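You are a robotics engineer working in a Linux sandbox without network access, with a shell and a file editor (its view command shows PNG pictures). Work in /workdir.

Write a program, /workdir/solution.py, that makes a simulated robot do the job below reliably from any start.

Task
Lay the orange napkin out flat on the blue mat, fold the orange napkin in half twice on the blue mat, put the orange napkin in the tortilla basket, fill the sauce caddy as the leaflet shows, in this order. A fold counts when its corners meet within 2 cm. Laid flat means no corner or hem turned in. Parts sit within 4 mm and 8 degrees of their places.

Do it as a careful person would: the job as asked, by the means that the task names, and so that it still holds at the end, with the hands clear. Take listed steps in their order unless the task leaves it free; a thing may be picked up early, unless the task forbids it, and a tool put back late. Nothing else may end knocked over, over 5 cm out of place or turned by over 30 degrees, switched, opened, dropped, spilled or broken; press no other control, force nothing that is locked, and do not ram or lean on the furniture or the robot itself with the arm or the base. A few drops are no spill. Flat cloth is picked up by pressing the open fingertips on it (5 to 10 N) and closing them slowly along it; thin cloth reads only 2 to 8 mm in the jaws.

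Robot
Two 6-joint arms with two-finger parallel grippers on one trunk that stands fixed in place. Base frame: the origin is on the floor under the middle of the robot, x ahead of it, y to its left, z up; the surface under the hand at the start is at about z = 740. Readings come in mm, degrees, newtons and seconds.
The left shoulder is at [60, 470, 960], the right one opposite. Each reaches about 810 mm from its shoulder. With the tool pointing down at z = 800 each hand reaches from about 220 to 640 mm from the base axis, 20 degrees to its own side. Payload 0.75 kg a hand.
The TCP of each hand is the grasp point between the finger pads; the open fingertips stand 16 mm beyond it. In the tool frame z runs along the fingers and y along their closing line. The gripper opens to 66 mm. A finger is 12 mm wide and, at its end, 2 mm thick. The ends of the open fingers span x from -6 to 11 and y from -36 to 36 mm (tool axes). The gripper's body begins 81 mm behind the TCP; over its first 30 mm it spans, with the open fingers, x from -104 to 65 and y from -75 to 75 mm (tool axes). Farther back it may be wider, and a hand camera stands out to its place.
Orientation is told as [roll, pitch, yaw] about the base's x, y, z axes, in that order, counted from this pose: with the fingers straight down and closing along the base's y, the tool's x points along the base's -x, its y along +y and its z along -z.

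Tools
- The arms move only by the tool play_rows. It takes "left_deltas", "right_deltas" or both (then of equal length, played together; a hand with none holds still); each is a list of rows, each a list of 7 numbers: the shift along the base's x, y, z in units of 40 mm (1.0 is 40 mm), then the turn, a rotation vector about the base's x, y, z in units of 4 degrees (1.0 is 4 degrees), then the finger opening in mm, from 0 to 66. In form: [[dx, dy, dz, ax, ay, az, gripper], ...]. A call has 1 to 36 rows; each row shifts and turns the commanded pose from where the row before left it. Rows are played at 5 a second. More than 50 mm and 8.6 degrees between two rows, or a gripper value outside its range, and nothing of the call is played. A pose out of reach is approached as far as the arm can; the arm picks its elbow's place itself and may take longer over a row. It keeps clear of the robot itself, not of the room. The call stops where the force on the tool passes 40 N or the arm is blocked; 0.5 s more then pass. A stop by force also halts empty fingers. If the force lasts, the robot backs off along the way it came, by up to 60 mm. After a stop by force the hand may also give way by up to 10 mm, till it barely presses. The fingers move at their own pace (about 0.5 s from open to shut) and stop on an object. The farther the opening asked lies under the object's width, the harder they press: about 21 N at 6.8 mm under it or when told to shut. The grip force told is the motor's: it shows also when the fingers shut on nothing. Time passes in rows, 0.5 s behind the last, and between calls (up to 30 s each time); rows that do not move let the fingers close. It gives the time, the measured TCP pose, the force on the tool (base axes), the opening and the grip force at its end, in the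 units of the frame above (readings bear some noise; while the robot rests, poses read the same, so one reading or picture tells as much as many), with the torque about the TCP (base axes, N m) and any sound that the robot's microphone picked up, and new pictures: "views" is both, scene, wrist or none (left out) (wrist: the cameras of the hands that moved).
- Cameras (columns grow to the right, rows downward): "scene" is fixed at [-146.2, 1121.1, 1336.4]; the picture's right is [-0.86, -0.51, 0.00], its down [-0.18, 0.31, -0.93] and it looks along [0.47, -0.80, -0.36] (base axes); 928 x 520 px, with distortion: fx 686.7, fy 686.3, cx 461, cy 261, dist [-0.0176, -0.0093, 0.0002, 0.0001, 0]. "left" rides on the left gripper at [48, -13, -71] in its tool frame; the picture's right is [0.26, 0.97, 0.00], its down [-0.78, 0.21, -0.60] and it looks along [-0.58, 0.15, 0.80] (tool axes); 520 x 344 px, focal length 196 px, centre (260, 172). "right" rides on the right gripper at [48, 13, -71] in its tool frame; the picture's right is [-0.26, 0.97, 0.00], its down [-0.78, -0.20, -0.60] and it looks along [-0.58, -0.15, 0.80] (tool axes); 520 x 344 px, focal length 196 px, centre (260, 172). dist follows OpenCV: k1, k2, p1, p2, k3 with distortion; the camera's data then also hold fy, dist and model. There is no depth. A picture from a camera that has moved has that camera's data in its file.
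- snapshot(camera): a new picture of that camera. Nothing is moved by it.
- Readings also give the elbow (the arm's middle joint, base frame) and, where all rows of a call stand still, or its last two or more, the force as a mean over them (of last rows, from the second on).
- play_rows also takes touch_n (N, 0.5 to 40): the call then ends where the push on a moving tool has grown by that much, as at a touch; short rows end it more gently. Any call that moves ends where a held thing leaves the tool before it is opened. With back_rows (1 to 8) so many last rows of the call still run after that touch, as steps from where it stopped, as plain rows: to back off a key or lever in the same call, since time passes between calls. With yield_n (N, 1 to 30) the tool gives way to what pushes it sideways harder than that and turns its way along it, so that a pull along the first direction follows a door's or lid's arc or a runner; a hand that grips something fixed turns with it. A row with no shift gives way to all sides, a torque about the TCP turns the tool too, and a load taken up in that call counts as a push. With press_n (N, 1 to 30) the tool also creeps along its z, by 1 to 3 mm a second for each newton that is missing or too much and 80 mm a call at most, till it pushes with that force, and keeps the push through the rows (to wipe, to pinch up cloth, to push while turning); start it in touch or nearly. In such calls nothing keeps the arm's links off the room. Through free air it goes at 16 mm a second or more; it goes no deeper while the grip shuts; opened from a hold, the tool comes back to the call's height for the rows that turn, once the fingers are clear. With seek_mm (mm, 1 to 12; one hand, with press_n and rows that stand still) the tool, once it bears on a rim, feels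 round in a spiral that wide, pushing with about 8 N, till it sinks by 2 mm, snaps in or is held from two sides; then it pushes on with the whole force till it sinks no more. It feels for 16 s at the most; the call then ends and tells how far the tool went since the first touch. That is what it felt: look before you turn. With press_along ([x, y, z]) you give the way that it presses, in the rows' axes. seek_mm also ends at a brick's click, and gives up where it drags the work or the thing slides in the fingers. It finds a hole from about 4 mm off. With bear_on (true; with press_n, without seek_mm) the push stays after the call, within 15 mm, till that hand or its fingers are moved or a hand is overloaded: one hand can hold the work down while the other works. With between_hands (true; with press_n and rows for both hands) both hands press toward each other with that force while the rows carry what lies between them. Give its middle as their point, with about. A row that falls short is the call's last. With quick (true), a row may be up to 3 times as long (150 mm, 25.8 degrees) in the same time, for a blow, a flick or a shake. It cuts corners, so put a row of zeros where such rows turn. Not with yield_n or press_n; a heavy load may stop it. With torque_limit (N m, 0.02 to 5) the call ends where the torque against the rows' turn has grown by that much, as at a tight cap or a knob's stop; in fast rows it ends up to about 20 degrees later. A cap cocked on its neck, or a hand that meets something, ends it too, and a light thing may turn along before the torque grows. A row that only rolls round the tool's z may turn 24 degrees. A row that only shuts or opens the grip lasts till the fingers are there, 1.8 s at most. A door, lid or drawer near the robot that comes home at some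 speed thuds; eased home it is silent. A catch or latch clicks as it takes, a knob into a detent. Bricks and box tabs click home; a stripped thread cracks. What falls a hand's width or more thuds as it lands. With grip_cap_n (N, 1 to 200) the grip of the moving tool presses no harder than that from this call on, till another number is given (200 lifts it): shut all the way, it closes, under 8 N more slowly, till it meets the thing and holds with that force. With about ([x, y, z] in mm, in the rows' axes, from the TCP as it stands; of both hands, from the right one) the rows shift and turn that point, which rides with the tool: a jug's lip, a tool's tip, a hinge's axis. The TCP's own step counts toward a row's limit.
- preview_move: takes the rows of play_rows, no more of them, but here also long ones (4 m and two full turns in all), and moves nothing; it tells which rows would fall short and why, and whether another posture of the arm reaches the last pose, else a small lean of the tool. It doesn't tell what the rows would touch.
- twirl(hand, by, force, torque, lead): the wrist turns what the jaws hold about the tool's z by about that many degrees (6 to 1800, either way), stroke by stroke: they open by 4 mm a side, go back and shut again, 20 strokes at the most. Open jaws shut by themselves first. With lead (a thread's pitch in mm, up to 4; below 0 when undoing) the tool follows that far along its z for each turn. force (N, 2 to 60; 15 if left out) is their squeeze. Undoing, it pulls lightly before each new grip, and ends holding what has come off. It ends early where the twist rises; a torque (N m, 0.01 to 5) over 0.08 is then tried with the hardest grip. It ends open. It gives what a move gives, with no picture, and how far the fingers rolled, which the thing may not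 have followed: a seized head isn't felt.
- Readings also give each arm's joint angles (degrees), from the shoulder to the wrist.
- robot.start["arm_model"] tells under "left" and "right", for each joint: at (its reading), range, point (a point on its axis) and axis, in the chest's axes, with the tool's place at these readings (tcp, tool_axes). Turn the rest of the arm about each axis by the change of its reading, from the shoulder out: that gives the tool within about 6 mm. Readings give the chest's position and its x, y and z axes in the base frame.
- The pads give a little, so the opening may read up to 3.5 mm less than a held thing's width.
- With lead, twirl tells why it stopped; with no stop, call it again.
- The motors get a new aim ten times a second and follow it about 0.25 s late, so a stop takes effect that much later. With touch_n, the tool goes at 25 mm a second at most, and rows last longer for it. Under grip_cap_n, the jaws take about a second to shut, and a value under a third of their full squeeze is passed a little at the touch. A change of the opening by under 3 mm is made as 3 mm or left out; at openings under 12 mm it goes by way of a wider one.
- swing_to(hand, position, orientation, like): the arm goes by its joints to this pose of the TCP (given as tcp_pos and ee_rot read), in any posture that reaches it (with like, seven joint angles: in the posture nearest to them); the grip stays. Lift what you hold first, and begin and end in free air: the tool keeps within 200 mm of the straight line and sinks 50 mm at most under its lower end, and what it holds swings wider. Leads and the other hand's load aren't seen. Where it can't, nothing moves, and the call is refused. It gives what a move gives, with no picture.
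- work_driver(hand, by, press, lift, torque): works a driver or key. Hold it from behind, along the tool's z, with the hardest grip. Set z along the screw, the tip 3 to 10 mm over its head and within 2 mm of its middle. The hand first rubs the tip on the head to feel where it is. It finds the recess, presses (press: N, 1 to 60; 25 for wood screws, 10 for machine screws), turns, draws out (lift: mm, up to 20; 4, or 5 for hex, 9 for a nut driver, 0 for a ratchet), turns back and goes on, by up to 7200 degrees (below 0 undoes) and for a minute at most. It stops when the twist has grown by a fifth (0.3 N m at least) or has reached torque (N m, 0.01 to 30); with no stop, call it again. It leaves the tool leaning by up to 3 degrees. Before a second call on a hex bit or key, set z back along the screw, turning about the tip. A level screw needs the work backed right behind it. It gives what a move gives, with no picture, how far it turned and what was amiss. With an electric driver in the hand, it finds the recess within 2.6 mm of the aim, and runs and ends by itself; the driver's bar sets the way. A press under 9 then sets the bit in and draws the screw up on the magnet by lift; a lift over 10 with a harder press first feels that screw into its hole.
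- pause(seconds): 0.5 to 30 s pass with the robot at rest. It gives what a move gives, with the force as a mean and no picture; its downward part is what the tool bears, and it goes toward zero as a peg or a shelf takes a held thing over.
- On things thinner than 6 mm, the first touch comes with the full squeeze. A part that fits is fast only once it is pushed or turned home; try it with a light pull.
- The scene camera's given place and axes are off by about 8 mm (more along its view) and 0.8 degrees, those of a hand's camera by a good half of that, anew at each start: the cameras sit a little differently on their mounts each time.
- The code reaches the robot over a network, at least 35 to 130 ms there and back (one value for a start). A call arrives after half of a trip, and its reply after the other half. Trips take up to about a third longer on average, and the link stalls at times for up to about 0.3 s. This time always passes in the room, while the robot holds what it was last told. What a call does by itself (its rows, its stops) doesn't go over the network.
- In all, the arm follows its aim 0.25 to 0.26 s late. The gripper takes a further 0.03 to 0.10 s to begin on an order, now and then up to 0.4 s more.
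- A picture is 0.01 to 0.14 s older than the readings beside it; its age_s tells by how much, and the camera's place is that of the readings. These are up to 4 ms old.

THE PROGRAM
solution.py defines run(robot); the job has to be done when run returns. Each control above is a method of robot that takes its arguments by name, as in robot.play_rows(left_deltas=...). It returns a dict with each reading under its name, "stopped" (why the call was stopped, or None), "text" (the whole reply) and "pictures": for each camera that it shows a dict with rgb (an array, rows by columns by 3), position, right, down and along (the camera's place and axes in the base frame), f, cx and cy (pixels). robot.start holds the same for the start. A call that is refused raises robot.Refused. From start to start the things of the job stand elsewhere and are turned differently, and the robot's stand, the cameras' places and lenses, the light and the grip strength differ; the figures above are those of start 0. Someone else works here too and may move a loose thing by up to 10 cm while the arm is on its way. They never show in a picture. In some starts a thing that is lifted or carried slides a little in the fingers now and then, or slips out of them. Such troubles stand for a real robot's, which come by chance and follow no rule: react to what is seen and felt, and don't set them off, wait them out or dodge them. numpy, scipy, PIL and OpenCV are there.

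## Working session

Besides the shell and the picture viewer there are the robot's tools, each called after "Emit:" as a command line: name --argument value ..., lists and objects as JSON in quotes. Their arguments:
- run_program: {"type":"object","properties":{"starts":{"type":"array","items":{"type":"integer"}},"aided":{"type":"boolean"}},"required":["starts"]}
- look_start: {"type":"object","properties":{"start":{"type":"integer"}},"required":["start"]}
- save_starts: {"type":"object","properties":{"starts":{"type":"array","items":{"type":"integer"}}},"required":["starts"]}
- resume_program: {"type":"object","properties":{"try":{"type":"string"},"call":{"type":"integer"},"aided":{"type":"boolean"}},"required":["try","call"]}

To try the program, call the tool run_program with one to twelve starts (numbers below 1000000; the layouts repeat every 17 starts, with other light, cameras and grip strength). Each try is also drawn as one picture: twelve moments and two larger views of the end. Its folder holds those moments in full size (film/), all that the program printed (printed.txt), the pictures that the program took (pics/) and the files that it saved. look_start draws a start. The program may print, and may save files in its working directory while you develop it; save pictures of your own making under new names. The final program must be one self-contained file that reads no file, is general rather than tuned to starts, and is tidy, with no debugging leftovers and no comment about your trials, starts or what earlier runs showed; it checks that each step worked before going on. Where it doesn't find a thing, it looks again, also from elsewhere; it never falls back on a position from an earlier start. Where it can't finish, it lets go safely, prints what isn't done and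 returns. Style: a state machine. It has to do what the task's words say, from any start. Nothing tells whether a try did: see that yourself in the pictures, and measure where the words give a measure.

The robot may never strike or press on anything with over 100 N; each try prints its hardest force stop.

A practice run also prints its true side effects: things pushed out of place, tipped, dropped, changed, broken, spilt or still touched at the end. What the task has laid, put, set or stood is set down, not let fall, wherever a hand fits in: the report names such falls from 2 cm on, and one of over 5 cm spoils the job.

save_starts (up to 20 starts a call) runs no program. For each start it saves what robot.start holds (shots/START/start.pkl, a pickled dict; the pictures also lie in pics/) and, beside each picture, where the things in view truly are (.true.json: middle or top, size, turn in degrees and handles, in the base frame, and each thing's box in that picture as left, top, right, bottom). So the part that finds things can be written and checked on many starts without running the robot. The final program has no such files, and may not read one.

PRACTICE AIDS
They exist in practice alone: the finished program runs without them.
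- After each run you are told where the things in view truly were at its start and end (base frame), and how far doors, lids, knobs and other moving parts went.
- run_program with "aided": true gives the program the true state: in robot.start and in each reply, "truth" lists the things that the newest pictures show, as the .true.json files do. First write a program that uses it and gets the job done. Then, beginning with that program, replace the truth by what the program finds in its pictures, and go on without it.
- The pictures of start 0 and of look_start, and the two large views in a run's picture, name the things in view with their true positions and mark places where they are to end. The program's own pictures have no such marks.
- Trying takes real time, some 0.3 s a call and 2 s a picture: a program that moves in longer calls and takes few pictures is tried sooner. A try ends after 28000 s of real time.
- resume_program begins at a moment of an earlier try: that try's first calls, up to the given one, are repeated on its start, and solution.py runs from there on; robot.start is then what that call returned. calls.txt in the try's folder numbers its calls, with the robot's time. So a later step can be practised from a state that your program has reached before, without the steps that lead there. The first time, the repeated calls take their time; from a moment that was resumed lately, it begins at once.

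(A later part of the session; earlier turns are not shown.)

```bash
cd /workdir; cat src/h_*.py src/i_*.py
```

```text
# ---------------------------------------------------------------- finding the caddy

PLATE_Z = 768.0      # top of the caddy's plate
SEAT_Z = 746.0       # floor of its holes
HOLE_RADIUS = 19.3
# Holes in the leaflet's order: the back row from left to right, then the front row.
HOLES = np.array([[u, v] for v in (27.5, -34.5) for u in (-66.0, 0.0, 66.0)])
BOARD = np.array([[u, 60.0, 795 - max(abs(u) - 45, 0) / 5] for u in np.linspace(-90, 90, 13)])


def plane(low, high, z):
    """A level grid of points, indexed by y and x."""
    xs, ys = (np.arange(a, b, CELL) for a, b in zip(low, high))
    return np.stack(np.meshgrid(xs, ys, [z]), -1)[:, :, 0]


def colours(image, pixels):
    return np.stack([sample(image[..., c], pixels) for c in range(3)], -1)


def ring(inner, outer):
    """A kernel that averages over a ring."""
    steps = CELL * np.arange(-int(outer / CELL), int(outer / CELL) + 1)
    radius = np.hypot(*np.meshgrid(steps, steps))
    kernel = ((radius >= inner) & (radius <= outer)).astype(np.float32)
    return kernel / kernel.sum()


def is_wood(image):
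    red, green, blue = np.moveaxis(image, -1, 0)
    return (red > 1.12 * green) & (green > 0.95 * blue) & (red < 2.6 * green)


def placed(frame, points):
    """Points given in a frame (x, y, turn), in the base frame; heights stay."""
    points = np.array(points, float)
    points[..., :2] = frame[:2] + points[..., :2] @ turn2(frame[2]).T
    return points


def find_caddy(views, empty):
    """The caddy's x, y and turn, found by its empty holes and its back board, or None."""
    grid = plane((250, -720), (820, -180), PLATE_Z)
    holes = np.zeros(grid.shape[:2], np.float32)
    for view in views:
        pixels = view.project(grid)
        top = colours(balanced(view), pixels)
        light = np.log(top[..., 0] + 5)
        wood = cv2.filter2D((is_wood(top) & view.sees(pixels)).astype(np.float32), -1, ring(22, 28))
        depth = cv2.filter2D(light, -1, ring(22, 28)) - cv2.filter2D(light, -1, ring(0, 17))
        holes = np.maximum(holes, np.clip(depth, 0, 0.8) * np.clip(2.5 * wood - 1.2, 0, 1))
    found = []
    for angle in np.arange(0, 360, 2.0):
        score = sum(np.roll(holes, -np.round(turn2(angle) @ hole / CELL).astype(int), (1, 0))
                    for hole in HOLES[empty])
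        best = np.unravel_index(score.argmax(), score.shape)
        found.append((score[best] / len(empty), np.r_[grid[best][:2], angle]))
    best = max(score for score, _ in found)
    if best < 0.15:
        return None

    def board_seen(caddy):
        shares = [is_wood(colours(balanced(view), pixels))[view.sees(pixels)]
                  for view in views for pixels in [view.project(placed(caddy, BOARD))]]
        return np.concatenate(shares + [[0.5]]).mean()

    return max((entry for entry in found if entry[0] > 0.85 * best),
               key=lambda entry: entry[0] / best + board_seen(entry[1]))[1]


def rim_points(view, centre, reach):
    """Points seen on the rim of a hole near this centre, with their outward directions."""
    outward = along(np.arange(0, 360, 7.5)).T
    steps = np.arange(-reach - 2, reach + 2.1, 0.25)
    lines = centre + (HOLE_RADIUS + steps)[:, None] * outward[:, None]
    pixels = view.project(np.dstack([lines, np.full(lines.shape[:2], PLATE_Z)]))
    colour = gaussian_filter1d(colours(balanced(view), pixels), 2, axis=1)
    rise = colour[:, 6:, 0] - colour[:, :-6, 0]
    peak = rise[:, 5:-5].argmax(1) + 8
    rays = np.arange(len(outward))
    inside, outside = colour[rays, peak - 8], colour[rays, peak + 8]
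    good = (view.sees(pixels[rays, peak - 8]) & view.sees(pixels[rays, peak + 8]) & is_wood(outside)
            & (inside.max(1) < 0.8 * outside[:, 0]))
    return lines[rays, peak][good]


def fit_caddy(views, caddy, empty):
    """The caddy's place made exact on the rims of its empty holes, and how many points agree."""
    for reach in (7, 3):
        rims = [(number, point) for number in empty for view in views
                for point in rim_points(view, placed(caddy, HOLES[number]), reach)]
        if len(rims) < 10:
            return caddy, 0
        numbers, points = map(np.array, zip(*rims))
        fit = least_squares(
            lambda frame: np.r_[norm(points - placed(frame, HOLES[numbers])) - HOLE_RADIUS,
                                0.05 * (frame - caddy) * [1, 1, 10]],
            caddy, loss="cauchy", f_scale=0.6)
        caddy = fit.x
    return caddy, int((np.abs(fit.fun[:-3]) < 1).sum())


# ---------------------------------------------------------------- finding bottles and shakers

# Profiles as (radius, height) from the foot up.
BOTTLE = np.array([[17, 0], [18, 1.5], [18, 70], [8.9, 92], [8.9, 107], [10.4, 108], [10.4, 122]])
SHAKER = np.array([[17, 0], [18, 1.5], [17.8, 62.5], [14.2, 65], [8, 67.5]])
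GRIP_HEIGHT = 58.0
# In the leaflet's order, each with the colour of its top.
CRUETS = {"red bottle": "red", "green bottle": "green", "yellow bottle": "yellow",
          "salt shaker": "metal", "pepper shaker": "metal", "chili shaker": "metal"}


def profile_of(colour):
    return SHAKER if colour == "metal" else BOTTLE


def relative_colours(view):
    """The picture's colours, with the table's green as 1."""
    image = cv2.GaussianBlur(balanced(view), (0, 0), 0.6) + 1
    table = is_table(image) & (view.free > 0)
    return image / (np.median(image[table, 1]) if table.sum() > 500 else 150.0)


def painted(view, colour):
    """Which pixels have that colour."""
    red, green, blue = np.moveaxis(relative_colours(view), -1, 0)
    grey = np.minimum(red, blue) / np.maximum(np.maximum(red, blue), green)
    return {"red": (red > 1.7 * green) & (red > 1.7 * blue),
            "green": (blue < 0.58 * green) & (red < 0.84 * green),
            "yellow": (blue < 0.62 * green) & (red > 0.88 * green) & (red < 1.5 * green),
            "metal": ((grey > 0.86) | (view.rgb.min(2) > 235)) & (green > 0.6)}[colour].astype(np.float32)


def likeness(views, colour, places):
    """How much each place looks like a bottle of that colour, or like a metal top standing free."""
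    circles = ((13, 65), (29, 60)) if colour == "metal" else ((7, 122), (14, 76))
    sums = np.zeros((2, 2) + places.shape[:-1])
    for view in views:
        paint = painted(view, colour)
        for part, (radius, height) in enumerate(circles):
            for angle in range(0, 360, 40):
                flat = places + radius * along(angle)
                pixels = view.project(np.dstack([flat, np.full(flat.shape[:2], TABLE_Z + height)]))
                seen = view.sees(pixels)
                sums[part] += seen * sample(paint, pixels), seen
    top, below = sums[:, 0] / (sums[:, 1] + 1)
    return gaussian_filter(top * (1 - below if colour == "metal" else below), 0.8)


def shaker_looks(view, place):
    """How much a shaker, seen at a slant, is like the salt, the pepper and the chili."""
    toward = bearing(view.position[:2] - place)
    points = [at(place + 18 * along(toward + angle), TABLE_Z + height)
              for angle in range(-45, 46, 15) for height in range(24, 50, 4)]
    red, green, blue = np.median(colours(relative_colours(view), view.project(points)), 0)
    return np.array([min(red, 1.2) - 0.65, 0.65 - max(red, blue), np.log(blue / red) - 0.35])


def edge_score(view, profile, frames, below=np.inf):
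    """How well the picture's edges follow a thing's outline, for each (axes, foot) near the first."""
    heights = np.unique(np.r_[profile[:, 1], np.arange(0, profile[-1, 1], 4)])
    radii = np.interp(heights, profile[:, 1], profile[:, 0])
    circle = along(np.arange(0, 360, 7.5)).T
    surface = np.dstack([radii[:, None, None] * circle, np.repeat(heights[:, None], len(circle), 1)])
    axes, feet = frames
    rings = view.project(feet[0] + surface @ axes[0].T)
    shape = np.zeros(2 * np.array(view.rgb.shape[:2]), np.uint8)
    for lower, upper in zip(rings, rings[1:]):
        hull = cv2.convexHull(np.int32(np.clip(np.vstack([lower, upper]), -999, 1999) * 16))
        cv2.fillConvexPoly(shape, hull, 1, shift=3)
    contours = cv2.findContours(shape, cv2.RETR_EXTERNAL, cv2.CHAIN_APPROX_NONE)[0]
    if not contours:
        return np.zeros(len(feet))
    outline = gaussian_filter1d(max(contours, key=len)[:, 0] / 2, 2, axis=0, mode="wrap")
    normals = across((np.roll(outline, -3, 0) - np.roll(outline, 3, 0)).T).T
    keep = np.flatnonzero(view.sees(outline) & view.shows(outline, 4))
    keep = keep[::len(keep) // 200 + 1]
    if len(keep) < 15:
        return np.zeros(len(feet))
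    outline, normals = outline[keep], normals[keep] / (norm(normals[keep])[:, None] + 1e-9)
    points = surface.reshape(-1, 3)[norm(rings.reshape(-1, 1, 2) - outline).argmin(0)]
    points, outline, normals = (part[points[:, 2] <= below] for part in (points, outline, normals))
    pixels = view.project(feet[:, None] + points @ axes.transpose(0, 2, 1))
    pixels += outline - pixels[0]
    image = smooth(view.rgb, 0.7)
    outer, inner = colours(image, pixels + normals), colours(image, pixels - normals)
    contrast = norm(outer - inner) / (norm(outer + inner) / 2 + 60)
    return (contrast / (contrast + 0.15)).sum(1) / max(len(points), 1)


def fit_outline(views, profile, frames_for, start, spans, below=np.inf):
    """Search ever more finely for the numbers whose frames fit the outline best; gives the score too."""
    best, spans = np.array(start, float), np.array(spans, float)
    steps = np.array(sorted(itertools.product(np.linspace(-1, 1, 11), repeat=len(best)), key=norm))
    for scale in (1, 0.4, 0.12):
        tries = best + scale * spans * steps
        scores = [edge_score(view, profile, frames_for(tries), below) for view in views]
        scores = np.sum(scores, 0) / max(np.count_nonzero(np.max(scores, 1)), 1)
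        best = tries[scores.argmax()]
    return best, scores.max()


def standing(places):
    return np.tile(np.eye(3), (len(places), 1, 1)), np.c_[places, np.full(len(places), TABLE_Z)]


def find_standing(views, colour, count, low, high, taken=()):
    """Places in that window, other than the taken ones, where things with such a top stand."""
    places = plane(low, high, 0)[::2, ::2, :2]
    score, found = likeness(views, colour, places), []
    for place in taken:
        score[norm(places - place) < 26] = 0
    while len(found) < count + 2 and score.max() > 0.2:
        place = places[np.unravel_index(score.argmax(), score.shape)]
        place, fit = fit_outline(views, profile_of(colour), standing, place, [7, 7])
        found.append((fit * score.max(), place))
        score[norm(places - place) < 34] = 0
    return [place for merit, place in sorted(found, key=lambda entry: -entry[0])[:count] if merit > 0.09]


def find_slide(view, profile, axes, foot, closing):
    """How a thing in the fingers differs from this frame: the foot's shift and the turn about `closing`."""
    ways = np.array([np.cross(closing, axes[:, 2]), axes[:, 2]])

    def frames(tries):
        turns = np.array([turn(pitch * closing) for pitch in tries[:, 2]])
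        pivot = foot + GRIP_HEIGHT * axes[:, 2]
        return turns @ axes, pivot + tries[:, :2] @ ways + turns @ (foot - pivot)

    best = fit_outline([view], profile, frames, [0, 0, 0], [6, 14, 14])[0]
    return frames(best[None])[1][0] - foot, best[2]


# ---------------------------------------------------------------- finding the leaflet and the basket

BASKET_HALF, BASKET_FLOOR, BASKET_TOP = 110.0, 745.0, 775.0


def find_leaflet(views, mat):
    """The right end of the leaflet's foot and its direction, or None."""
    grid = plane((mat[0] + MAT_HALF[0] - 25, -580), (mat[0] + 440, 200), TABLE_Z)
    votes = np.zeros((2,) + grid.shape[:2])
    for view in views:
        pixels = view.project(grid)
        colour = colours(relative_colours(view), pixels)
        paper = (colour.min(-1) > 0.86 * colour.max(-1)) & (colour[..., 1] > 0.9)
        votes += view.sees(pixels) * np.array([paper | (colour.min(-1) > 1.2), is_table(100 * colour)])
    paper = cv2.morphologyEx(np.uint8((votes[0] > 0) & (votes[1] == 0)), cv2.MORPH_OPEN, np.ones((2, 2)))
    pieces = cv2.findContours(cv2.dilate(paper, np.ones((3, 3))), cv2.RETR_EXTERNAL, cv2.CHAIN_APPROX_NONE)[0]
    pieces = [piece for piece in pieces if len(piece) > 180]
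    if not pieces:
        return None
    points = grid[0, 0, :2] + CELL * np.vstack(pieces)[:, 0]
    lines = []
    for angle in np.arange(65, 116, 1.0):
        depths = points @ -across(along(angle))
        foot = points[depths < depths.min() + 7]
        lines.append((len(foot), angle, foot[(foot @ along(angle)).argmin()]))
    count, angle, end = max(lines, key=lambda line: line[0])
    return (end, along(angle)) if count > 50 else None


def find_basket(views):
    """The basket's x, y and turn, by the square of straw that it makes on the table; or None."""
    grid = plane((130, 90), (800, 620), BASKET_TOP)[::2, ::2]
    votes, seen = np.zeros((2,) + grid.shape[:2])
    for view in views:
        pixels = view.project(grid)
        colour = colours(balanced(view), pixels)
        red, green, blue = np.moveaxis(colour, -1, 0)
        straw = (green - blue > 0.45 * (red - blue)) & (green > 1.15 * blue) & (red > 1.05 * green)
        votes += view.sees(pixels) * (1.0 * straw - (is_table(colour) | is_mat(colour)))
        seen += view.sees(pixels)
    votes, found = np.float32(votes / np.maximum(seen, 1)), []
    steps = 2 * CELL * np.arange(-48, 49)
    for angle in np.arange(-45, 45, 3.0):
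        beyond = np.abs(np.dstack(np.meshgrid(steps, steps)) @ turn2(angle)).max(-1) - BASKET_HALF
        kernel = np.float32((beyond < 0) * (0.25 + (beyond > -20)) - (np.abs(beyond - 10) < 10))
        score = cv2.filter2D(votes, -1, kernel / np.abs(kernel).sum(), borderType=cv2.BORDER_CONSTANT)
        best = np.unravel_index(score.argmax(), score.shape)
        found.append((score[best], *grid[best][:2], angle))
    return np.array(max(found)[1:]) if max(found)[0] > 0.45 else None


# ---------------------------------------------------------------- filling the caddy

CARRY_Z = 884.0    # a foot at this height passes over everything on the table
# Right-hand poses (x, y, z, heading, tilt) that show the right part of the table.
OVERVIEW = [(520, -400, 1040, 0, 10), (440, -440, 1060, 0, -12), (290, -440, 1060, 0, -15),
            (430, -560, 1050, 90, -15)]


def posts_of(colour, place, foot):
    if colour == "metal":
        return [[*place, 18, foot + 68]]
    return [[*place, 18, foot + 82], [*place, 11, foot + 122]]


class Filler:
    """The right hand sets the bottles and shakers into the caddy, one by one."""

    def __init__(self, hands):
        self.hands, self.rig, self.room = hands, hands.rig, hands.room
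        self.arm = self.rig.arms["right"]
        self.caddy = None
        self.waiting = list(CRUETS)
        self.places = {}     # on the table; the shakers' names are only guessed until `told_apart`
        self.told_apart = False
        self.origin = self.tilt = self.offset = None    # of the held thing; its foot from the fingertips

    def empty_holes(self):
        return list(range(len(CRUETS) - len(self.waiting), len(CRUETS)))

    def take_stock(self, shift=(0, 0, 0)):
        """Look over the right part of the table; true if the caddy and all waiting things are found."""
        views = [self.rig.look({"right": [self.hands.raised("right", 905),
                                          pose(np.add(tip, shift), tool(heading, tilt), OPEN)]})[0]
                 for *tip, heading, tilt in OVERVIEW]
        self.room.leaflet = find_leaflet(views, self.room.mat) or self.room.leaflet
        window = (225, -660), (760, -215)
        found = self.locate_caddy(views, window)
        holes = [] if self.caddy is None else placed(self.caddy, HOLES)
        self.places, self.told_apart = {}, False
        for colour in dict.fromkeys(CRUETS[name] for name in self.waiting):
            names = [name for name in self.waiting if CRUETS[name] == colour]
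            self.places.update(zip(names, find_standing(views, colour, len(names), *window,
                                                        taken=[*holes, *self.places.values()])))
        self.post_all()
        note('stock', caddy=self.caddy, places={k[:3]: v.round().tolist() for k, v in self.places.items()}, leaflet=self.room.leaflet[0])  # dev
        return found and len(self.places) == len(self.waiting)

    def locate_caddy(self, views, window):
        """Find the caddy by its holes or, once these are mostly filled, by the bottles in it."""
        empty, guesses = self.empty_holes(), [] if self.caddy is None else [self.caddy]
        if len(empty) > 3:
            guesses.append(find_caddy(views, empty))
        else:
            red, yellow = (find_standing(views, colour, 1, *window) for colour in ("red", "yellow"))
            if red and yellow:
                angle = bearing(yellow[0] - red[0])
                guesses.append(np.r_[red[0] - turn2(angle) @ HOLES[0], angle])
        fits = [fit_caddy(views, guess, empty) for guess in guesses if guess is not None]
        caddy, points = max(fits, key=lambda fit: fit[1], default=(None, 0))
        if points > 25 * len(empty):
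            self.caddy = caddy
        return points > 25 * len(empty)

    def post_all(self):
        """Tell the room where everything stands."""
        for number, (name, colour) in enumerate(CRUETS.items()):
            self.room.posts.pop(name, None)
            if name in self.places:
                self.room.posts[name] = posts_of(colour, self.places[name], TABLE_Z)
            elif name not in self.waiting:
                self.room.posts[name] = posts_of(colour, placed(self.caddy, HOLES[number]), SEAT_Z)
        if self.caddy is not None:
            self.room.posts["caddy"] = ([[x, y, 6, z + 5] for x, y, z in placed(self.caddy, BOARD)]
                                        + [[x, y, 42, PLATE_Z] for x, y in placed(self.caddy, HOLES)])

    def tell_shakers_apart(self):
        """Look at each waiting shaker from the side and name it; false if one is not there."""
        names, looks = list(self.places), []
        for name in names:
            place = self.places[name]
            heading = self.room.astride("right", at(place, 890), 24, OPEN, name)[1]
            view, = self.rig.look({"right": [self.hands.raised("right", 900),
                                             pose(at(place - 75 * along(heading), 895), tool(heading, 24), OPEN)]})
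            found = find_standing([view], "metal", 1, place - 26, place + 26)
            if not found:
                return False
            looks.append((found[0], shaker_looks(view, found[0])[-len(names):]))
            note('shaker', at=found[0], looks=np.round(shaker_looks(view, found[0]) * 100))  # dev
        order = max(itertools.permutations(looks), key=lambda way: np.trace([look for _, look in way]))
        self.places, self.told_apart = dict(zip(names, (place for place, _ in order))), True
        self.post_all()
        return True

    def plan(self, name):
        """The fingers' tilt, and the hand's headings at the thing and at its hole."""
        hole = placed(self.caddy, HOLES[self.empty_holes()[0]])
        options = []
        for tilt in (8, 14, 20, 26, 32):
            cost, taking = self.room.astride("right", at(self.places[name], TABLE_Z + GRIP_HEIGHT), tilt, 58, name)
            more, giving = self.room.astride("right", at(hole, SEAT_Z + GRIP_HEIGHT), tilt, 44, name)
            options.append((cost + more + (tilt / 20) ** 2, tilt, taking, giving))
        note('plan', k=name, best=np.array(min(options)))  # dev
        if np.isinf(min(options)[0]):
            raise Trouble(f"the hand has no room to set the {name}")
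        return min(options)[1:]

    def pick(self, name, tilt, heading):
        """Look at the thing from close by, grip it and lift it; true if it is held."""
        rig, axes, colour, place = self.rig, tool(heading, tilt), CRUETS[name], self.places[name]
        profile, offset = profile_of(colour), GRIP_HEIGHT * UP + 12 * axes[:, 2]
        over = at(place + offset[:2], TABLE_Z + profile[-1, 1] + 28)
        view, = rig.look({"right": [self.hands.raised("right", 905), pose(at(over, 905), axes, 58), pose(over)]})
        found = find_standing([view], colour, 1, place - 30, place + 30)
        note('pre', k=name, d=found[0] - place if found else None)  # dev
        if not found:
            return False
        tip = at(found[0], TABLE_Z) + offset
        rig.move({"right": [pose(at(tip, over[2] - 6), axes, pace=12), pose(tip + 8 * UP, pace=20)]})
        rig.move({"right": pose(tip, axes, pace=5)})
        place = fit_outline([rig.view("right")], profile, standing, found[0], [5, 5])[0]
        rig.move({"right": [pose(grip=0), pose()]})
        if 30 < self.arm.width < 40:
            axes, tip = self.arm.pose()
            self.origin, self.tilt = place, tilt
            self.offset = axes.T @ (at(place, TABLE_Z) - tip) * [1, 0, 1]
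            note('gripped', w=self.arm.width, offset=self.offset)  # dev
            if self.bring([(at(place, TABLE_Z + 20), 10), (at(place, CARRY_Z), 30)], heading):
                return True
        self.let_go(58)
        return False

    def foot(self):
        axes, tip = self.arm.pose()
        return tip + axes @ self.offset

    def goal(self, foot, heading):
        """The fingertips' place and axes at which the held thing stands upright on that point."""
        axes = tool(heading, self.tilt)
        return foot - axes @ self.offset, axes

    def bring(self, path, heading, rest=0):
        """Take the held thing's foot through (point, pace) waypoints; true if it is still held."""
        way = [pose(*self.goal(foot, heading), pace=pace) for foot, pace in path]
        return self.rig.move({"right": way}, rest) and self.arm.width > 30

    def let_go(self, opening):
        tip = self.rig.tip("right")
        self.rig.move({"right": [pose(grip=opening), pose(), pose(tip + 12 * UP, pace=6),
                                 pose(at(tip, max(tip[2] + 12, 905)), pace=25)]}, rest=1)
        self.origin = None

    def mind_slide(self, view, profile):
        """Take it into account if the thing has slid or tipped in the fingers."""
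        axes = self.arm.pose()[0]
        shift, pitch = find_slide(view, profile, axes @ tool(0, self.tilt).T, self.foot(), axes[:, 1])
        note('slide', shift=axes.T @ shift, pitch=pitch)  # dev
        if norm(shift) > 4.5 or abs(pitch) > 5:
            self.offset = self.offset + axes.T @ shift
            self.tilt += pitch * (abs(pitch) > 3)

    def sight_hole(self, view):
        """Where the next hole is, by this picture; None if it is not seen."""
        empty = self.empty_holes()
        caddy, points = fit_caddy([view], self.caddy, empty)
        note('sight', d=caddy - self.caddy, n=points)  # dev
        if points < 8 * min(len(empty), 3):
            return None
        self.caddy = caddy
        return placed(caddy, HOLES[empty[0]])

    def sink(self, depth):
        """Lower the held thing in small steps until it bears on something or is that low."""
        lags = []
        while self.foot()[2] > depth and sum(lags[-2:]) < 3.2 and len(lags) < 16:
            before = self.foot()[2]
            self.rig.play({"right": [[0, 0, -0.05, 0, 0, 0, 0]] * 2})
            lags.append(4 - (before - self.foot()[2]))
        note('sunk', z=float(self.foot()[2]), lags=np.array(lags))  # dev
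        return max(sum(lags[-2:]), 0)

    def insert(self, name, heading):
        """Carry the held thing to its hole and seat it; true if it went in."""
        rig, profile = self.rig, profile_of(CRUETS[name])
        hole = placed(self.caddy, HOLES[self.empty_holes()[0]])
        if not self.bring([(at(hole, CARRY_Z), 35)], heading, rest=2):
            return False
        view = rig.view("right")
        self.mind_slide(view, profile)
        steps = np.arange(-6, 6.1, 0.5)
        aims = np.array(list(itertools.product(steps, steps)))
        chances = np.exp(-norm(aims) ** 2 / 8)
        hole = self.sight_hole(view)
        for attempt in range(10):
            if attempt % 3 == 0:
                if hole is None or not self.bring([(at(hole, PLATE_Z + 12), 20)], heading, rest=2):
                    return False
                view = rig.view("right")
                self.mind_slide(view, profile)
                self.sight_foot(view, profile)
                seen = self.sight_hole(view)
                hole = hole if seen is None else seen
            above = at(hole + aims[chances.argmax()], PLATE_Z + 5)
            if not self.bring([(above, 4)], heading):
                return False
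            rig.settle({"right": self.goal(above, heading)}, within=1.3)
            tried = self.foot()[:2] - hole
            note('peck', tried=tried)  # dev
            strain = self.sink(SEAT_Z - 8)
            if self.foot()[2] < SEAT_Z + 9:
                return self.arm.width > 30
            chances *= 1 - 0.95 * np.exp(-norm(aims - tried) ** 2 / 4)
            rig.play({"right": [[0, 0, (strain + 9) / 120, 0, 0, 0, 0]] * 3})
        return False

    def sight_foot(self, view, profile):
        """Correct where the held thing's foot is taken to be, by its outline in this picture."""
        axes, foot = self.arm.pose()[0], self.foot()

        def frames(places):
            upright, feet = standing(places)
            return upright @ axes @ tool(0, self.tilt).T, feet + (foot[2] - TABLE_Z) * UP

        place = fit_outline([view], profile, frames, foot[:2], [3, 3], below=25)[0]
        note('foot', d=axes.T @ at(place - foot[:2], 0))  # dev
        self.offset = self.offset + 0.8 * axes.T @ at(place - foot[:2], 0)

    def put_back(self, heading):
        """Stand what is still held where it was taken from."""
        if self.origin is not None and self.arm.width > 30:
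            self.rig.move({"right": pose(self.rig.tip("right") + max(CARRY_Z - self.foot()[2], 0) * UP, pace=20)})
            self.bring([(at(self.origin, CARRY_Z), 35), (at(self.origin, TABLE_Z + 14), 20)], heading)
            self.sink(TABLE_Z - 10)
        self.let_go(58)

    def stands_in_hole(self, name):
        hole = placed(self.caddy, HOLES[self.empty_holes()[0]])
        found = find_standing([self.rig.view("right")], CRUETS[name], 1, hole - 20, hole + 20)
        note('seated', k=name, d=found[0] - hole if found else None)  # dev
        return bool(found) and norm(found[0] - hole) < 12

    def set_next(self):
        """Set the next thing into its hole; false if that failed and the table needs a new look."""
        name = self.waiting[0]
        if CRUETS[name] == "metal" and not (self.told_apart or self.tell_shakers_apart()):
            return False
        tilt, taking, giving = self.plan(name)
        if not self.pick(name, tilt, taking):
            return False
        if not self.insert(name, giving):
            self.put_back(taking)
            return False
        self.let_go(44)
        if not self.stands_in_hole(name):
            self.rig.move({"right": pose(self.rig.tip("right") + 40 * UP, grip=OPEN)}, rest=2)
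            if not self.stands_in_hole(name):
                return False
        del self.places[self.waiting.pop(0)]
        self.post_all()
        return True
```

```bash
cd /workdir; cat src/z_dev.py dev/lib.py dev/show.py dev/fake.py dev/shots.py; ls old old/src_v1
```

```text
# ======== development harness ========
import pickle, os, time, sys, re, traceback
class Rec:
    def __init__(s, robot):
        globals()['REC']=s; s._r=robot; s.start=robot.start; s.Refused=robot.Refused; s.truth={}; s.n=0; s.f=open('log.pkl','wb'); s.txt=open('dev.txt','w',buffering=1); s.t=0
        s.num=int(re.search(r'start(\d+)',os.getcwd()).group(1)); s.keep('start',{},robot.start)
    def keep(s,name,k,r):
        for t in r.get('truth',[]) or []: s.truth[t['name']+('T' if 'top' in t else '')]=t
        q=dict(r); q['pictures']={c:dict(p,rgb=cv2.imencode('.png',p['rgb'])[1].tobytes() if False else cv2.imencode('.jpg',p['rgb'][...,::-1],[cv2.IMWRITE_JPEG_QUALITY,98,cv2.IMWRITE_JPEG_SAMPLING_FACTOR,cv2.IMWRITE_JPEG_SAMPLING_FACTOR_444])[1].tobytes()) for c,p in (r.get('pictures') or {}).items()}
        s.put(name,k,q)
    def put(s,name,k,q): pickle.dump((s.n,name,k,q),s.f); s.f.flush()
    def say(s,*a): print(*a,file=s.txt)
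    def mark(s,name,**k): s.put('mark',dict(k,name=name),{}); s.say('==',name,{a:(np.round(b,1).tolist() if isinstance(b,(np.ndarray,float)) else b) for a,b in k.items() if not a.startswith('_')},s.state())
    def state(s):
        n=s.truth.get('orange napkin')
        if not n: return ''
        c=np.array(n['own_corners']); D=norm(c[:,None,:2]-c[None,:,:2])
        return 'C%s P%s o%s'%(str(c.astype(int).tolist()).replace(' ',''),str(np.sort(D[np.triu_indices(4,1)]).round().astype(int).tolist()).replace(' ',''),n['lies_open'])
    def corners(s): return np.array(s.truth['orange napkin']['own_corners'])
    def __getattr__(s,name):
        def f(**k):
            t=time.time(); r=getattr(s._r,name)(**k); s.n+=1; s.keep(name,k,r); s.t=r.get('t') or s.t
            n=[x for x in r.get('truth',[]) or [] if 'napkin' in x['name']]
            s.say(s.n,name[:5],'w%.0f'%(time.time()-t),'t',r.get('t'),{a:b for a,b in k.items() if 'deltas' not in a and a!='views'} or '',r.get('stopped') or '',*re.findall(r'(\w+) hand out of reach.*?\((.*?;.*?)\)',r.get('text','')),
                  *['%s %s %s F%s w%s'%(h[0],np.round(r[h+'_tcp_pos']).astype(int),np.round(r[h+'_ee_rot']).astype(int),np.round(r[h+'_force']).astype(int),r[h+'_gripper_width']) for h in HANDS if h+'_deltas' in k and h+'_tcp_pos' in r],
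                  'C %s %s'%(str(np.array(n[0]['own_corners'],int).tolist()).replace(' ',''),n[0]['lies_open']) if n else '', r.get('sound') or '')
            return r
        return f
def note(name,**k): REC.mark(name,**k)
def watch(robot,rig,room):
    "logs the least gaps along every move"
    old=rig.move
    def move(ways,*a,**k):
        W=in_step(ways); P={s:x.pose() for s,x in rig.arms.items()}; gr=999; ga=rig.closest(ways)
        for n in range(max(map(len,W.values()))):
            Q=dict(P)
            for s,w in W.items(): Q[s]=(P[s][0] if w[n][1] is None else w[n][1],P[s][1] if w[n][0] is None else np.array(w[n][0],float)); Q[s]=(rig.arms[s].leaned(Q[s][1],Q[s][0]),Q[s][1])
            for u in np.linspace(0,1,7)[1:]:
                for s in W: gr=min(gr,room.gap(rig.arms[s].balls(turn(turn_of(Q[s][0]@P[s][0].T)*u)@P[s][0],P[s][1]+(Q[s][1]-P[s][1])*u,40),getattr(room,'but',())))
            P=Q
        if ga<15 or gr<3: robot.say('   !! gap arms %.0f room %.0f'%(ga,gr))
        r=old(ways,*a,**k)
        e={s[0]:np.round(rig.tip(s)-P[s][1],1).tolist() for s in W if norm(rig.tip(s)-P[s][1])>4}
        if e: robot.say('   miss',e)
        return r
    rig.move=move
def resume(robot,src):
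    "rig and room for a resumed try, with the calibration of the earlier one"
    import glob
    L=[]; f=open(glob.glob(f'/workdir/runs/{src}')[0]+'/log.pkl','rb')
    while True:
        try: L.append(pickle.load(f))
        except Exception: break
    cal=[k for n,name,k,r in L if name=='mark' and '_arms' in k][-1]
    st=dict(L[0][3]); st.update({k:v for k,v in robot.start.items() if k!='arm_model'}); robot.start=st
    robot=Rec(robot)
    for t in L[0][3].get('truth',[]): robot.truth.setdefault(t['name']+('T' if 'top' in t else ''),t)
    rig=Rig(robot)
    for h in HANDS: rig.arms[h].errors=cal['_arms'][h]; rig.arms[h].grip=rig.arms[h].width if rig.arms[h].width>10 else 0
    robot.mark('cal',mat=cal['mat'],_arms=cal['_arms'])
    room=Room(rig.arms,cal['mat']); watch(robot,rig,room)
    for k,t in robot.truth.items():
        if 'bottle' in k or 'shaker' in k: room.posts[k]=(*t['centre'][:2],18,t['foot_top_z'][1])
    robot.run=int(re.search(r'/(\d+)_start',os.getcwd()).group(1))
    return robot,rig,room
def begin(robot):
    robot=Rec(robot); rig=Rig(robot)
    mat=survey(rig); robot.mark('cal',mat=mat,_arms={h:a.errors for h,a in rig.arms.items()})
    room=Room(rig.arms,mat); watch(robot,rig,room)
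    for k,t in robot.truth.items():
        if 'bottle' in k or 'shaker' in k: room.posts[k]=(*t['centre'][:2],18,t['foot_top_z'][1])
    return robot,rig,room
def look(N,name='look'):
    sh=N.on_mat()
    if sh.area: note(name,area=sh.area/900,sides=sh.sides(),blunt=sh.blunt(),hem=sh.hemmed(),flat=bool(sh.is_flat()),placed=bool(N.well_placed(sh)),_q=sh.corners)
    return sh
import glob, pickle, json, sys, os
for _f in sorted(glob.glob('/workdir/src/[a-y]_*.py')): exec(compile(open(_f).read(),_f,'exec'))
sys.path.insert(0,'/workdir/dev')
from mont import mont
np.set_printoptions(precision=1,suppress=True,linewidth=200)
def start_of(s): return pickle.load(open(f'/workdir/shots/{s}/start.pkl','rb'))
def truth(s):
    T={}
    for c in ['scene','left','right']:
        for t in json.load(open(f'/workdir/shots/{s%17}/pics/000_{c}.true.json'))['things']:
            T[t['name']+('T' if 'top' in t else '')]=t
    return T
def read_log(d):
    f=open(glob.glob(f'/workdir/runs/{d}')[0]+'/log.pkl','rb'); L=[]
    while True:
        try: L.append(pickle.load(f))
        except Exception: return L
def dec(p): return dict(p,rgb=np.ascontiguousarray(cv2.imdecode(np.frombuffer(p['rgb'],np.uint8),1)[...,::-1]))
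class Run:
    "replays a log: views[(call,cam)], marks"
    def __init__(s,d):
        s.dir=glob.glob(f'/workdir/runs/{d}')[0]; s.L=read_log(d); s.num=int(s.dir.split('start')[1].split('_')[0]); s.marks=[(n,k) for n,name,k,r in s.L if name=='mark']
        cal=[k for n,k in s.marks if '_arms' in k]
        st=s.L[0][3]
        if 'arm_model' not in st: st=start_of(s.num%17)
        s.arms={h:Arm(h,st) for h in HANDS}
        if cal:
            for h in HANDS: s.arms[h].errors=cal[-1]['_arms'][h]
            s.mat=cal[-1]['mat']
        s.raws={}; s.corners={}; s.replies={}; s.poses={}; c=None
        for n,name,k,r in s.L:
            if name=='mark': continue
            s.replies[n]=r
            if 'left_tcp_pos' in r:
                for a in s.arms.values(): a.note(r)
            s.poses[n]={h:a.pose() for h,a in s.arms.items()}
            for t in r.get('truth') or []:
                if 'napkin' in t['name']: c=np.array(t['own_corners'])
            s.corners[n]=c
            for cam,p in r['pictures'].items(): s.raws[n,cam]=s.arms[cam].raw(p) if cam in HANDS else p
    def view(s,n,cam):
        p=dec(s.raws[n,cam])
        return s.arms[cam].view(p) if cam in HANDS else View(p,np.c_[p['right'],p['down'],p['along']],p['position'])
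    def bgr(s,n,cam): return np.ascontiguousarray(dec(s.raws[n,cam])['rgb'][...,::-1])
    def at(s,name): return [n for n,k in s.marks if k['name']==name]
def topview(v,x0=200,x1=720,y0=-320,y1=280,res=1.5,z=744):
    X,Y=np.meshgrid(np.arange(x1,x0,-res),np.arange(y1,y0,-res),indexing='ij')
    px=v.project(np.stack([X,Y,np.full_like(X,z)],-1)).astype(np.float32)
    im=cv2.remap(np.ascontiguousarray(v.rgb[...,::-1]),px[...,0],px[...,1],cv2.INTER_LINEAR)
    return im,(lambda p:(int(round((y1-p[1])/res)),int(round((x1-p[0])/res))))
def draw_sheet(sh,views,corners=None,res=1.4,half=250,extra=None):
    c=sh.origin+ (sh.mask.shape[0]-1)*CELL/2
    acc=0;W=0
    X,Y=np.meshgrid(np.arange(c[0]+half,c[0]-half,-res),np.arange(c[1]+half,c[1]-half,-res),indexing='ij'); G=np.stack([X,Y,X*0+743.5],-1)
    for v in views:
        px=v.project(G); w=v.sees(px)*(norm(v.project(G+[1,0,0])-px)*norm(v.project(G+[0,1,0])-px))**4; px=px.astype(np.float32)
        acc=acc+w[...,None]*cv2.remap(np.ascontiguousarray(v.rgb[...,::-1]),px[...,0],px[...,1],cv2.INTER_LINEAR); W=W+w
    im=(acc/(W[...,None]+1e-15)).astype(np.uint8); f=lambda p:(int(round((c[1]+half-p[1])/res)),int(round((c[0]+half-p[0])/res)))
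    if sh.area:
        for p,h in zip(sh.outline,sh.hem): cv2.circle(im,f(p),1 if h else 0,(0,255,0) if h else (0,0,0),-1)
        for i in sh.tips: cv2.circle(im,f(sh.outline[i]),2,(255,255,0),-1)
    if corners is not None:
        for p in corners: cv2.circle(im,f(p),4,(0,0,255),1)
    for p in (extra if extra is not None else []): cv2.drawMarker(im,f(p),(255,0,255),cv2.MARKER_CROSS,12,2)
    return im
exec(open('/workdir/dev/lib.py').read())
def panels(d,res=2.3,names=('look',)):
    r=Run(d); ims=[];lab=[]; M=r.marks
    for q,(n,k) in enumerate(M):
        if k['name'] not in names: continue
        ks=[x for x in r.raws if n-1<=x[0]<=n and x[1] in HANDS]; V=[r.view(*x) for x in ks]
        sh=Sheet(V,r.mat)
        nx=M[q+1][1] if q+1<len(M) else {}
        ex=[nx[z] for z in('a','b','xy') if z in nx]
        ims.append(draw_sheet(sh,V,r.corners[n],res=res,half=225,extra=ex))
        tt=[m for _,m in M[q+1:q+3] if m['name']=='taut']
        lab.append('%d#%d %.0f '%(r.num,n,sh.area/900)+(('E' if nx.get('edge') else 'N')+'%d'%nx['way'] if 'way' in nx else '')+(' s%.0f'%tt[0]['span'] if tt else ''))
    return ims,lab
if __name__=='__main__':
    pre=sys.argv[1]; rows=[panels(f'{pre}_start{s}') for s in sys.argv[2:]]; rows=[x for x in rows if x[0]]; c=min(8,max(len(i) for i,l in rows)); I=[];Lb=[]
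    for i,l in rows:
        p=(-len(i))%c; I+=i+[i[0]*0]*p; Lb+=l+['']*p
    cv2.imwrite('/workdir/tmp/a.png',mont(I,c,1,Lb))
"a kinematic stand-in that only checks that the code runs"
exec(open('/workdir/dev/lib.py').read())
exec(open('/workdir/src/z_dev.py').read())
from scipy.spatial.transform import Rotation as Rot
class Fake:
    class Refused(Exception): pass
    def __init__(s,st):
        s.start=st; s.r={k:v for k,v in st.items() if k!='pictures'}; s.a={h:Arm(h,st) for h in HANDS}; s.t=0; s.pics=st['pictures']
    def play_rows(s,**k):
        n=0
        for h in HANDS:
            if h+'_deltas' not in k: continue
            a=s.a[h]; R,p,q=a.read_axes,a.read_tcp,a.joints; rows=k[h+'_deltas']; assert 1<=len(rows)<=36 and n in(0,len(rows)); n=len(rows)
            for row in rows:
                f=3 if k.get('quick') else 1
                assert norm(row[:3])*40<=50*f and norm(row[3:6])*4<=8.6*f and 0<=row[6]<=66,row
                p=p+40*np.array(row[:3]); R=turn(4*np.array(row[3:6]))@R; q=a.solve(R,p,q)
                if norm(a.forward(q)[1]-p)>3 or (q<a.limits[:,0]).any() or (q>a.limits[:,1]).any(): print('   unreachable',h,p,q)
            J=np.zeros(7); J[Arm.JOINTS]=q
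            s.r.update({h+'_tcp_pos':p,h+'_ee_rot':Rot.from_matrix(R@np.diag([-1.,1,-1])).as_euler('xyz',degrees=True),h+'_joint angles':J,h+'_gripper_width':max(row[6],1.5)}); a.note(s.r)
        s.t+=n*.2+.5; return dict(s.r,t=round(s.t,1),stopped=None,text='',pictures={})
    def snapshot(s,camera): return dict(pictures={camera:dict(s.pics[camera],rgb=s.pics[camera]['rgb'][::20,::20])},text='')
def fake(run):
    r=Run(run); os.makedirs('/workdir/tmp/x_start0',exist_ok=True); os.chdir('/workdir/tmp/x_start0')
    robot=Rec(Fake(start_of(r.num%17))); rig=Rig(robot); room=Room(rig.arms,r.mat); watch(robot,rig,room)
    for k,t in truth(r.num).items():
        if 'bottle' in k or 'shaker' in k: room.posts[k]=(*t['centre'][:2],18,t['foot_top_z'][1])
    return r,robot,rig,room
exec(open('/workdir/dev/lib.py').read())
r=Run(sys.argv[1]); names=sys.argv[2].split(','); I=[];Lb=[]
for n,k in r.marks:
    if k['name'] in names:
        for x in r.raws:
            if n-1<=x[0]<=n and x[1] in HANDS:
                v=r.view(*x); ax,tip=r.poses[x[0]][x[1]]; c=v.project(tip).astype(int); im=r.bgr(*x)
                a=int(np.clip(c[0]-110,0,300)); b=int(np.clip(c[1]-90,0,174))
                I.append(cv2.resize(im[b:b+170,a:a+220],None,fx=1.6,fy=1.6,interpolation=cv2.INTER_CUBIC)); Lb.append(f'{x[0]} {x[1][0]} {k["name"]}')
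cv2.imwrite('/workdir/tmp/a.png',mont(I,4,1,Lb))
old:
src_v1

old/src_v1:
a_core.py
b_calib.py
c_rig.py
d_room.py
e_sheet.py
f_cloth.py
g_napkin.py
h_things.py
z_dev.py
```

```bash
cd /workdir; cat old/src_v1/g_napkin.py | head -80; cat dev/e5.py | head -70; cat dev/e6.py
```

```text
# ---------------------------------------------------------------- spreading and folding

class Napkin:
    """The steps that spread the napkin, fold it and put it away."""

    def __init__(self, rig, room):
        self.rig, self.room, self.hands = rig, room, Hands(rig, room)
        self.home = room.mat[:2] + [-22, 26]    # the middle of the spread napkin
        self.missed = []                        # points where a pinch got nothing

    def on_mat(self):
        return Sheet(self.hands.survey(), self.room.mat, half=300)

    def beside_mat(self, x, y):
        """The napkin as seen from over that part of the table."""
        side = "left" if y > self.room.mat[1] else "right"
        ways = {s: self.hands.parked(s) for s in HANDS}
        heading = self.rig.arms[side].outward([x, y])
        tip = at(np.array([x, y]) - 150 * along(heading), 985)
        ways[side][1] = pose(tip, tool(heading, -10), OPEN)
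        self.rig.travel(ways, rest=2)
        return Sheet([self.rig.view(side)], [x, y], half=220, z=MAT_Z + 8)

    def shunned(self, point):
        return sum(norm(point - other) < 30 for other in self.missed)

    def well_placed(self, sheet):
        near_left, near_right, far_right, far_left = sheet.corners
        skew = bearing(far_left + far_right - near_left - near_right)
        return (abs(skew) < 12 and np.all(np.abs(sheet.corners.mean(0) - self.home) < [40, 30])
                and mat_distance(sheet.corners, self.room.mat).max() < 0)

    def try_pinch(self, grabs, stances):
        """Pinch and lift a little; lets go again unless every hand holds cloth."""
        hands = self.hands
        if hands.pinch(grabs, stances):
            self.rig.move({side: pose(tip + 25 * UP, pace=13) for side, tip in hands.tips().items()})
        if hands.holding():
            return True
        self.missed += [grab.point for side, grab in grabs.items() if self.rig.arms[side].width <= 0.4]
        self.rig.move({side: pose(at(tip, MAT_Z + 8), pace=13) for side, tip in hands.tips().items()})
        hands.release()
        return False

    # ------------------------------------------------------------ spreading

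    def draw_out(self, sheet, depth=26.0):
        """Lift the napkin by one tip and draw it out across the mat."""
        order = sorted(sheet.tips, key=lambda tip: 70 * self.shunned(sheet.inside(tip, depth)[0])
                       - norm(sheet.outline[tip] - sheet.middle) - 80 * sheet.cornerness(tip))
        for tip in order:
            point, inward = sheet.inside(tip, depth)
            side = "left" if point[1] > self.room.mat[1] - 20 else "right"
            grabs = {side: Grab(point, bearing(inward), 42, strict=45)}
            stances = self.hands.plan(grabs)
            if stances:
                note('one', side=side, xy=point)
                if self.try_pinch(grabs, stances):
                    self.hands.carry([({side: at(self.rig.tip(side), 900)}, 45)])
                    self.trail(side)
                return True
        return False

    def trail(self, side):
        """Let the napkin hang from one hand, then trail it onto the mat."""
        hands, sign = self.hands, self.rig.arms[side].sign
        hands.headings[side] = -45 * sign
        first, last = self.room.mat[:2] + [-170, -90 * sign], self.room.mat[:2] + [125, 140 * sign]
        if hands.carry([({side: at(self.room.mat[:2] + [0, 150 * sign], 1170)}, 45)]):
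            hands.carry([({side: at(first + share * (last - first), z)}, 42)
                         for share, z in ((0, 1170), (0.15, 1090), (0.6, 900), (1, MAT_Z + 10))])
        hands.release()

    def pairs(self, sheet):
        """Pairs of tips, those first that are most like two corners with a hem between them."""
        ranked = []
        for pair in itertools.combinations(sheet.tips, 2):
            span = sheet.outline[pair[0]] - sheet.outline[pair[1]]
def look(robot,H):
    V=H.survey(); sh=Sheet(V,H.room.mat); robot.mark('look',area=sh.area/SIZE**2*100); return sh
def report(robot,name):
    c=robot.corners(); D=norm(c[:,None]-c[None]); print(name,c.astype(int).tolist(),'pairs',np.sort(D[np.triu_indices(4,1)]).round().tolist(),robot.truth['orange napkin']['lies_open'])
def quad(sh):
    "corners near-left, near-right, far-right, far-left"
    return np.array([sh.outline[(sh.outline@d).argmax()] for d in ([-1,1],[-1,-1],[1,-1],[1,1])])
VAR={15:dict(roll=20,z1=751,press=1,w=44,d=14,f=6,u=.5,z2=754,pick='spine'),
16:dict(roll=0,z1=751,press=3,w=32,d=9,f=9,u=.5,z2=758,pick='corner'),
17:dict(roll=20,z1=749,press=0,w=40,d=11,f=7,u=.33,z2=751,pick='spine2')}
def letgo(robot,H,out,z,far,w=30):
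    rig=H.rig; T=H.tips(); out=at(out,0)
    rig.move({s:[pose(at(t,z),grip=w,pace=6),pose(),pose(at(t,z)+far*out,pace=12),pose(at(t,790)+(far+10)*out,pace=25)] for s,t in T.items()})
    H.headings={}
def run(robot):
    robot,rig,room,H=resume(robot,'005_start8'); P=VAR[robot.run]; print(P)
    sh=Sheet([rig.view(s) for s in HANDS],room.mat); robot.mark('look'); Q=quad(sh)
    way=-1
    src=dict(zip(HANDS,Q[[3,2]])); dst=dict(zip(HANDS,Q[[0,1]]))
    spots={};st={}
    for s,a in rig.arms.items():
        h=-90*a.sign; xy=src[s]+np.array([way*9,-a.sign*10]); spots[s]=(xy,h); st[s]=(0,h,a.reaching(at(xy,742),h,0))
    H.pinch(spots,st,32); T=H.tips()
    goal={s:dst[s]+(T[s][:2]-src[s])*[-1,1]+[3,0] for s in HANDS}
    over=norm(goal['left']-goal['right'])-norm(T['left']-T['right'])
    for s,a in rig.arms.items(): goal[s][1]-=a.sign*over/2
    ways={s:[] for s in HANDS}
    for u,z,pace in((.06,25,20),(.3,85,30),(.55,100,30),(.85,55,30),(1,10,15)):
        for s,a in rig.arms.items():
            p=at(T[s][:2]+(goal[s]-T[s][:2])*u,742+z); ax=a.reaching(p,st[s][1],0)
            ways[s].append(pose(p,turn([0,-P['roll']*u,0])@ax,pace=pace))
    rig.move(ways); rig.settle({s:ways[s][-1][:2] for s in HANDS},tries=1)
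    report(robot,'down'); robot.mark('down')
    letgo(robot,H,[-1,0],P['z1'],36); report(robot,'swept')
    G={s:(at(dst[s]+[28,-a.sign*28],746),tool(-90*a.sign)) for s,a in rig.arms.items()}
    rig.move({s:[pose(p+35*UP,ax,0),pose(),pose(p+3*UP,pace=10)] for s,(p,ax) in G.items()})
    if P['press']: rig.play({s:[[0.005,0,0,0,0,0,0]]*4+[[-.075,0,0,0,0,0,0]]*4+[[0]*7] for s in HANDS},press_n=P['press'],press_along=[0,0,-1])
    else: rig.move({s:[pose(p-5*UP,pace=4),pose(p-5*UP-[12,0,0],pace=3)] for s,(p,ax) in G.items()})
    print({s:(rig.tip(s)-G[s][0]).round(1) for s in HANDS}); report(robot,'dragged')
    sh=look(robot,H); report(robot,'end1'); Q=quad(sh)
    a=rig.arms['right']; u=P['u']; src=Q[1]+(Q[2]-Q[1])*u; dst=Q[0]+(Q[3]-Q[0])*u; d=unit(dst-src); h=bearing(d)-90
    spots={'right':(src+P['d']*d,h)}; st={'right':(0,h,a.reaching(at(src,742),h,0))}
    H.pinch(spots,st,P['w'],P['f']); t=rig.tip('right')[:2]; report(robot,'pinched2')
    goal=dst-d*((t-src)@d+12); W=[]
    for u,z in zip((.06,.3,.55,.85,1),(20,55,65,40,12)):
        p=at(t+(goal-t)*u,742+z); W.append(pose(p,a.leaned(p,h),pace=25))
    rig.move({'right':W}); rig.settle({'right':W[-1][:2]},tries=1); print('w',a.width)
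    rig.picture('right'); robot.mark('down'); report(robot,'down2')
    letgo(robot,H,d,P['z2'],50)
    sh=look(robot,H); report(robot,'end2'); Q=quad(sh)
    a=rig.arms['left']; B=np.array(robot.truth['tortilla basket']['centre'][:2])
    if P['pick']=='corner': src=Q[0]; d=unit(Q[2]-Q[0]); spot=src+22*d; w=44; L=195
    else: src=(Q[1]+Q[2])/2; d=unit((Q[0]+Q[3])/2-src); spot=src+(12 if P['pick']=='spine' else 20)*d; w=40 if P['pick']=='spine' else 54; L=140
    h=wrap(bearing(d)-90+45,180)-45 if P['pick']!='corner' else bearing(d)-90
    rig.move({'right':rig.leaning('right',[330,-250,1000],50,10)})
    H.pinch({'left':(spot,h)},{'left':(0,h,tool(h))},w,7); t=rig.tip('left'); print('w',a.width); report(robot,'pinched3')
    end=B+t[:2]-Q.mean(0)
    rig.move({'left':[pose(at(t[:2]+20*d,790),pace=20),pose(at(t[:2]+.5*L*d,800+L),pace=30),pose(at(end+L*.9*d,800+L),pace=35)]}); robot.snapshot(camera='scene'); report(robot,'hung')
    rig.move({'left':[pose(at(end+L*.9*d,755+L),pace=25),pose(at(end+L*.5*d,750+L*.62),pace=25),pose(at(end+L*.12*d,775),pace=25),pose(at(end,755),pace=12)]}); report(robot,'down3')
    H.release(40); rig.look({'left':pose(at(B+[-70,0],930),tool(0,0),OPEN)}); report(robot,'end3'); robot.snapshot(camera='scene')
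def run(robot):
    global OPT
    robot,rig,room=begin(robot); v=robot.num; N=Napkin(rig,room)
    OPT=dict(noflip=v%2,shake=v//2%2,reach2=(26,31,36)[v%3],pick=('nip','spine')[v//4%2]); print(OPT)
    sh=None
    for k in range(8):
        if k: sh=look(N)
        if not k or not sh.area:
            sh=N.beside_mat(630,310); note('heap',area=sh.area/900)
            N.draw_out(sh); continue
        if sh.is_flat() and N.well_placed(sh): break
        if k==7 or robot.t>230: print('not flat'); return
        N.spread(sh) or N.draw_out(sh)
    print('flat after',k,robot.t,robot.state()); flat=sh.corners
    if not N.fold_first(flat): print('fold 1 failed'); return
    sh=look(N,'f1'); print('fold1',robot.state())
    inw=unit(flat[2]+flat[3]-flat[0]-flat[1]); lw=unit(flat[0]-flat[1])
    N.jog(sh,{'left':(flat[0]-25*lw,inw),'right':(flat[1]+25*lw,inw)},5)
    sh=look(N,'f1j'); print('jog1',robot.state()); half=sh.corners
    if not N.fold_second(half): print('fold 2 failed'); return
    print('w2',[l for l in open('dev.txt') if ' play' in l][-2].split(' C ')[0][-6:])
    sh=look(N,'f2'); print('fold2',robot.state())
    N.jog(sh,{'left':(half[0]+25*inw,-lw)},6); note('jogy')
    N.jog(sh,{'left':(half[0]-30*lw,inw)},6)
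    sh=look(N,'f2j'); print('jog2',robot.state())
    B=robot.truth['tortilla basket']; B=np.array([*B['centre'][:2],B['yaw']])
    ok=N.put_away(sh,B); sh=N.beside_mat(*B[:2]); note('end'); print('away',ok,robot.state())
```

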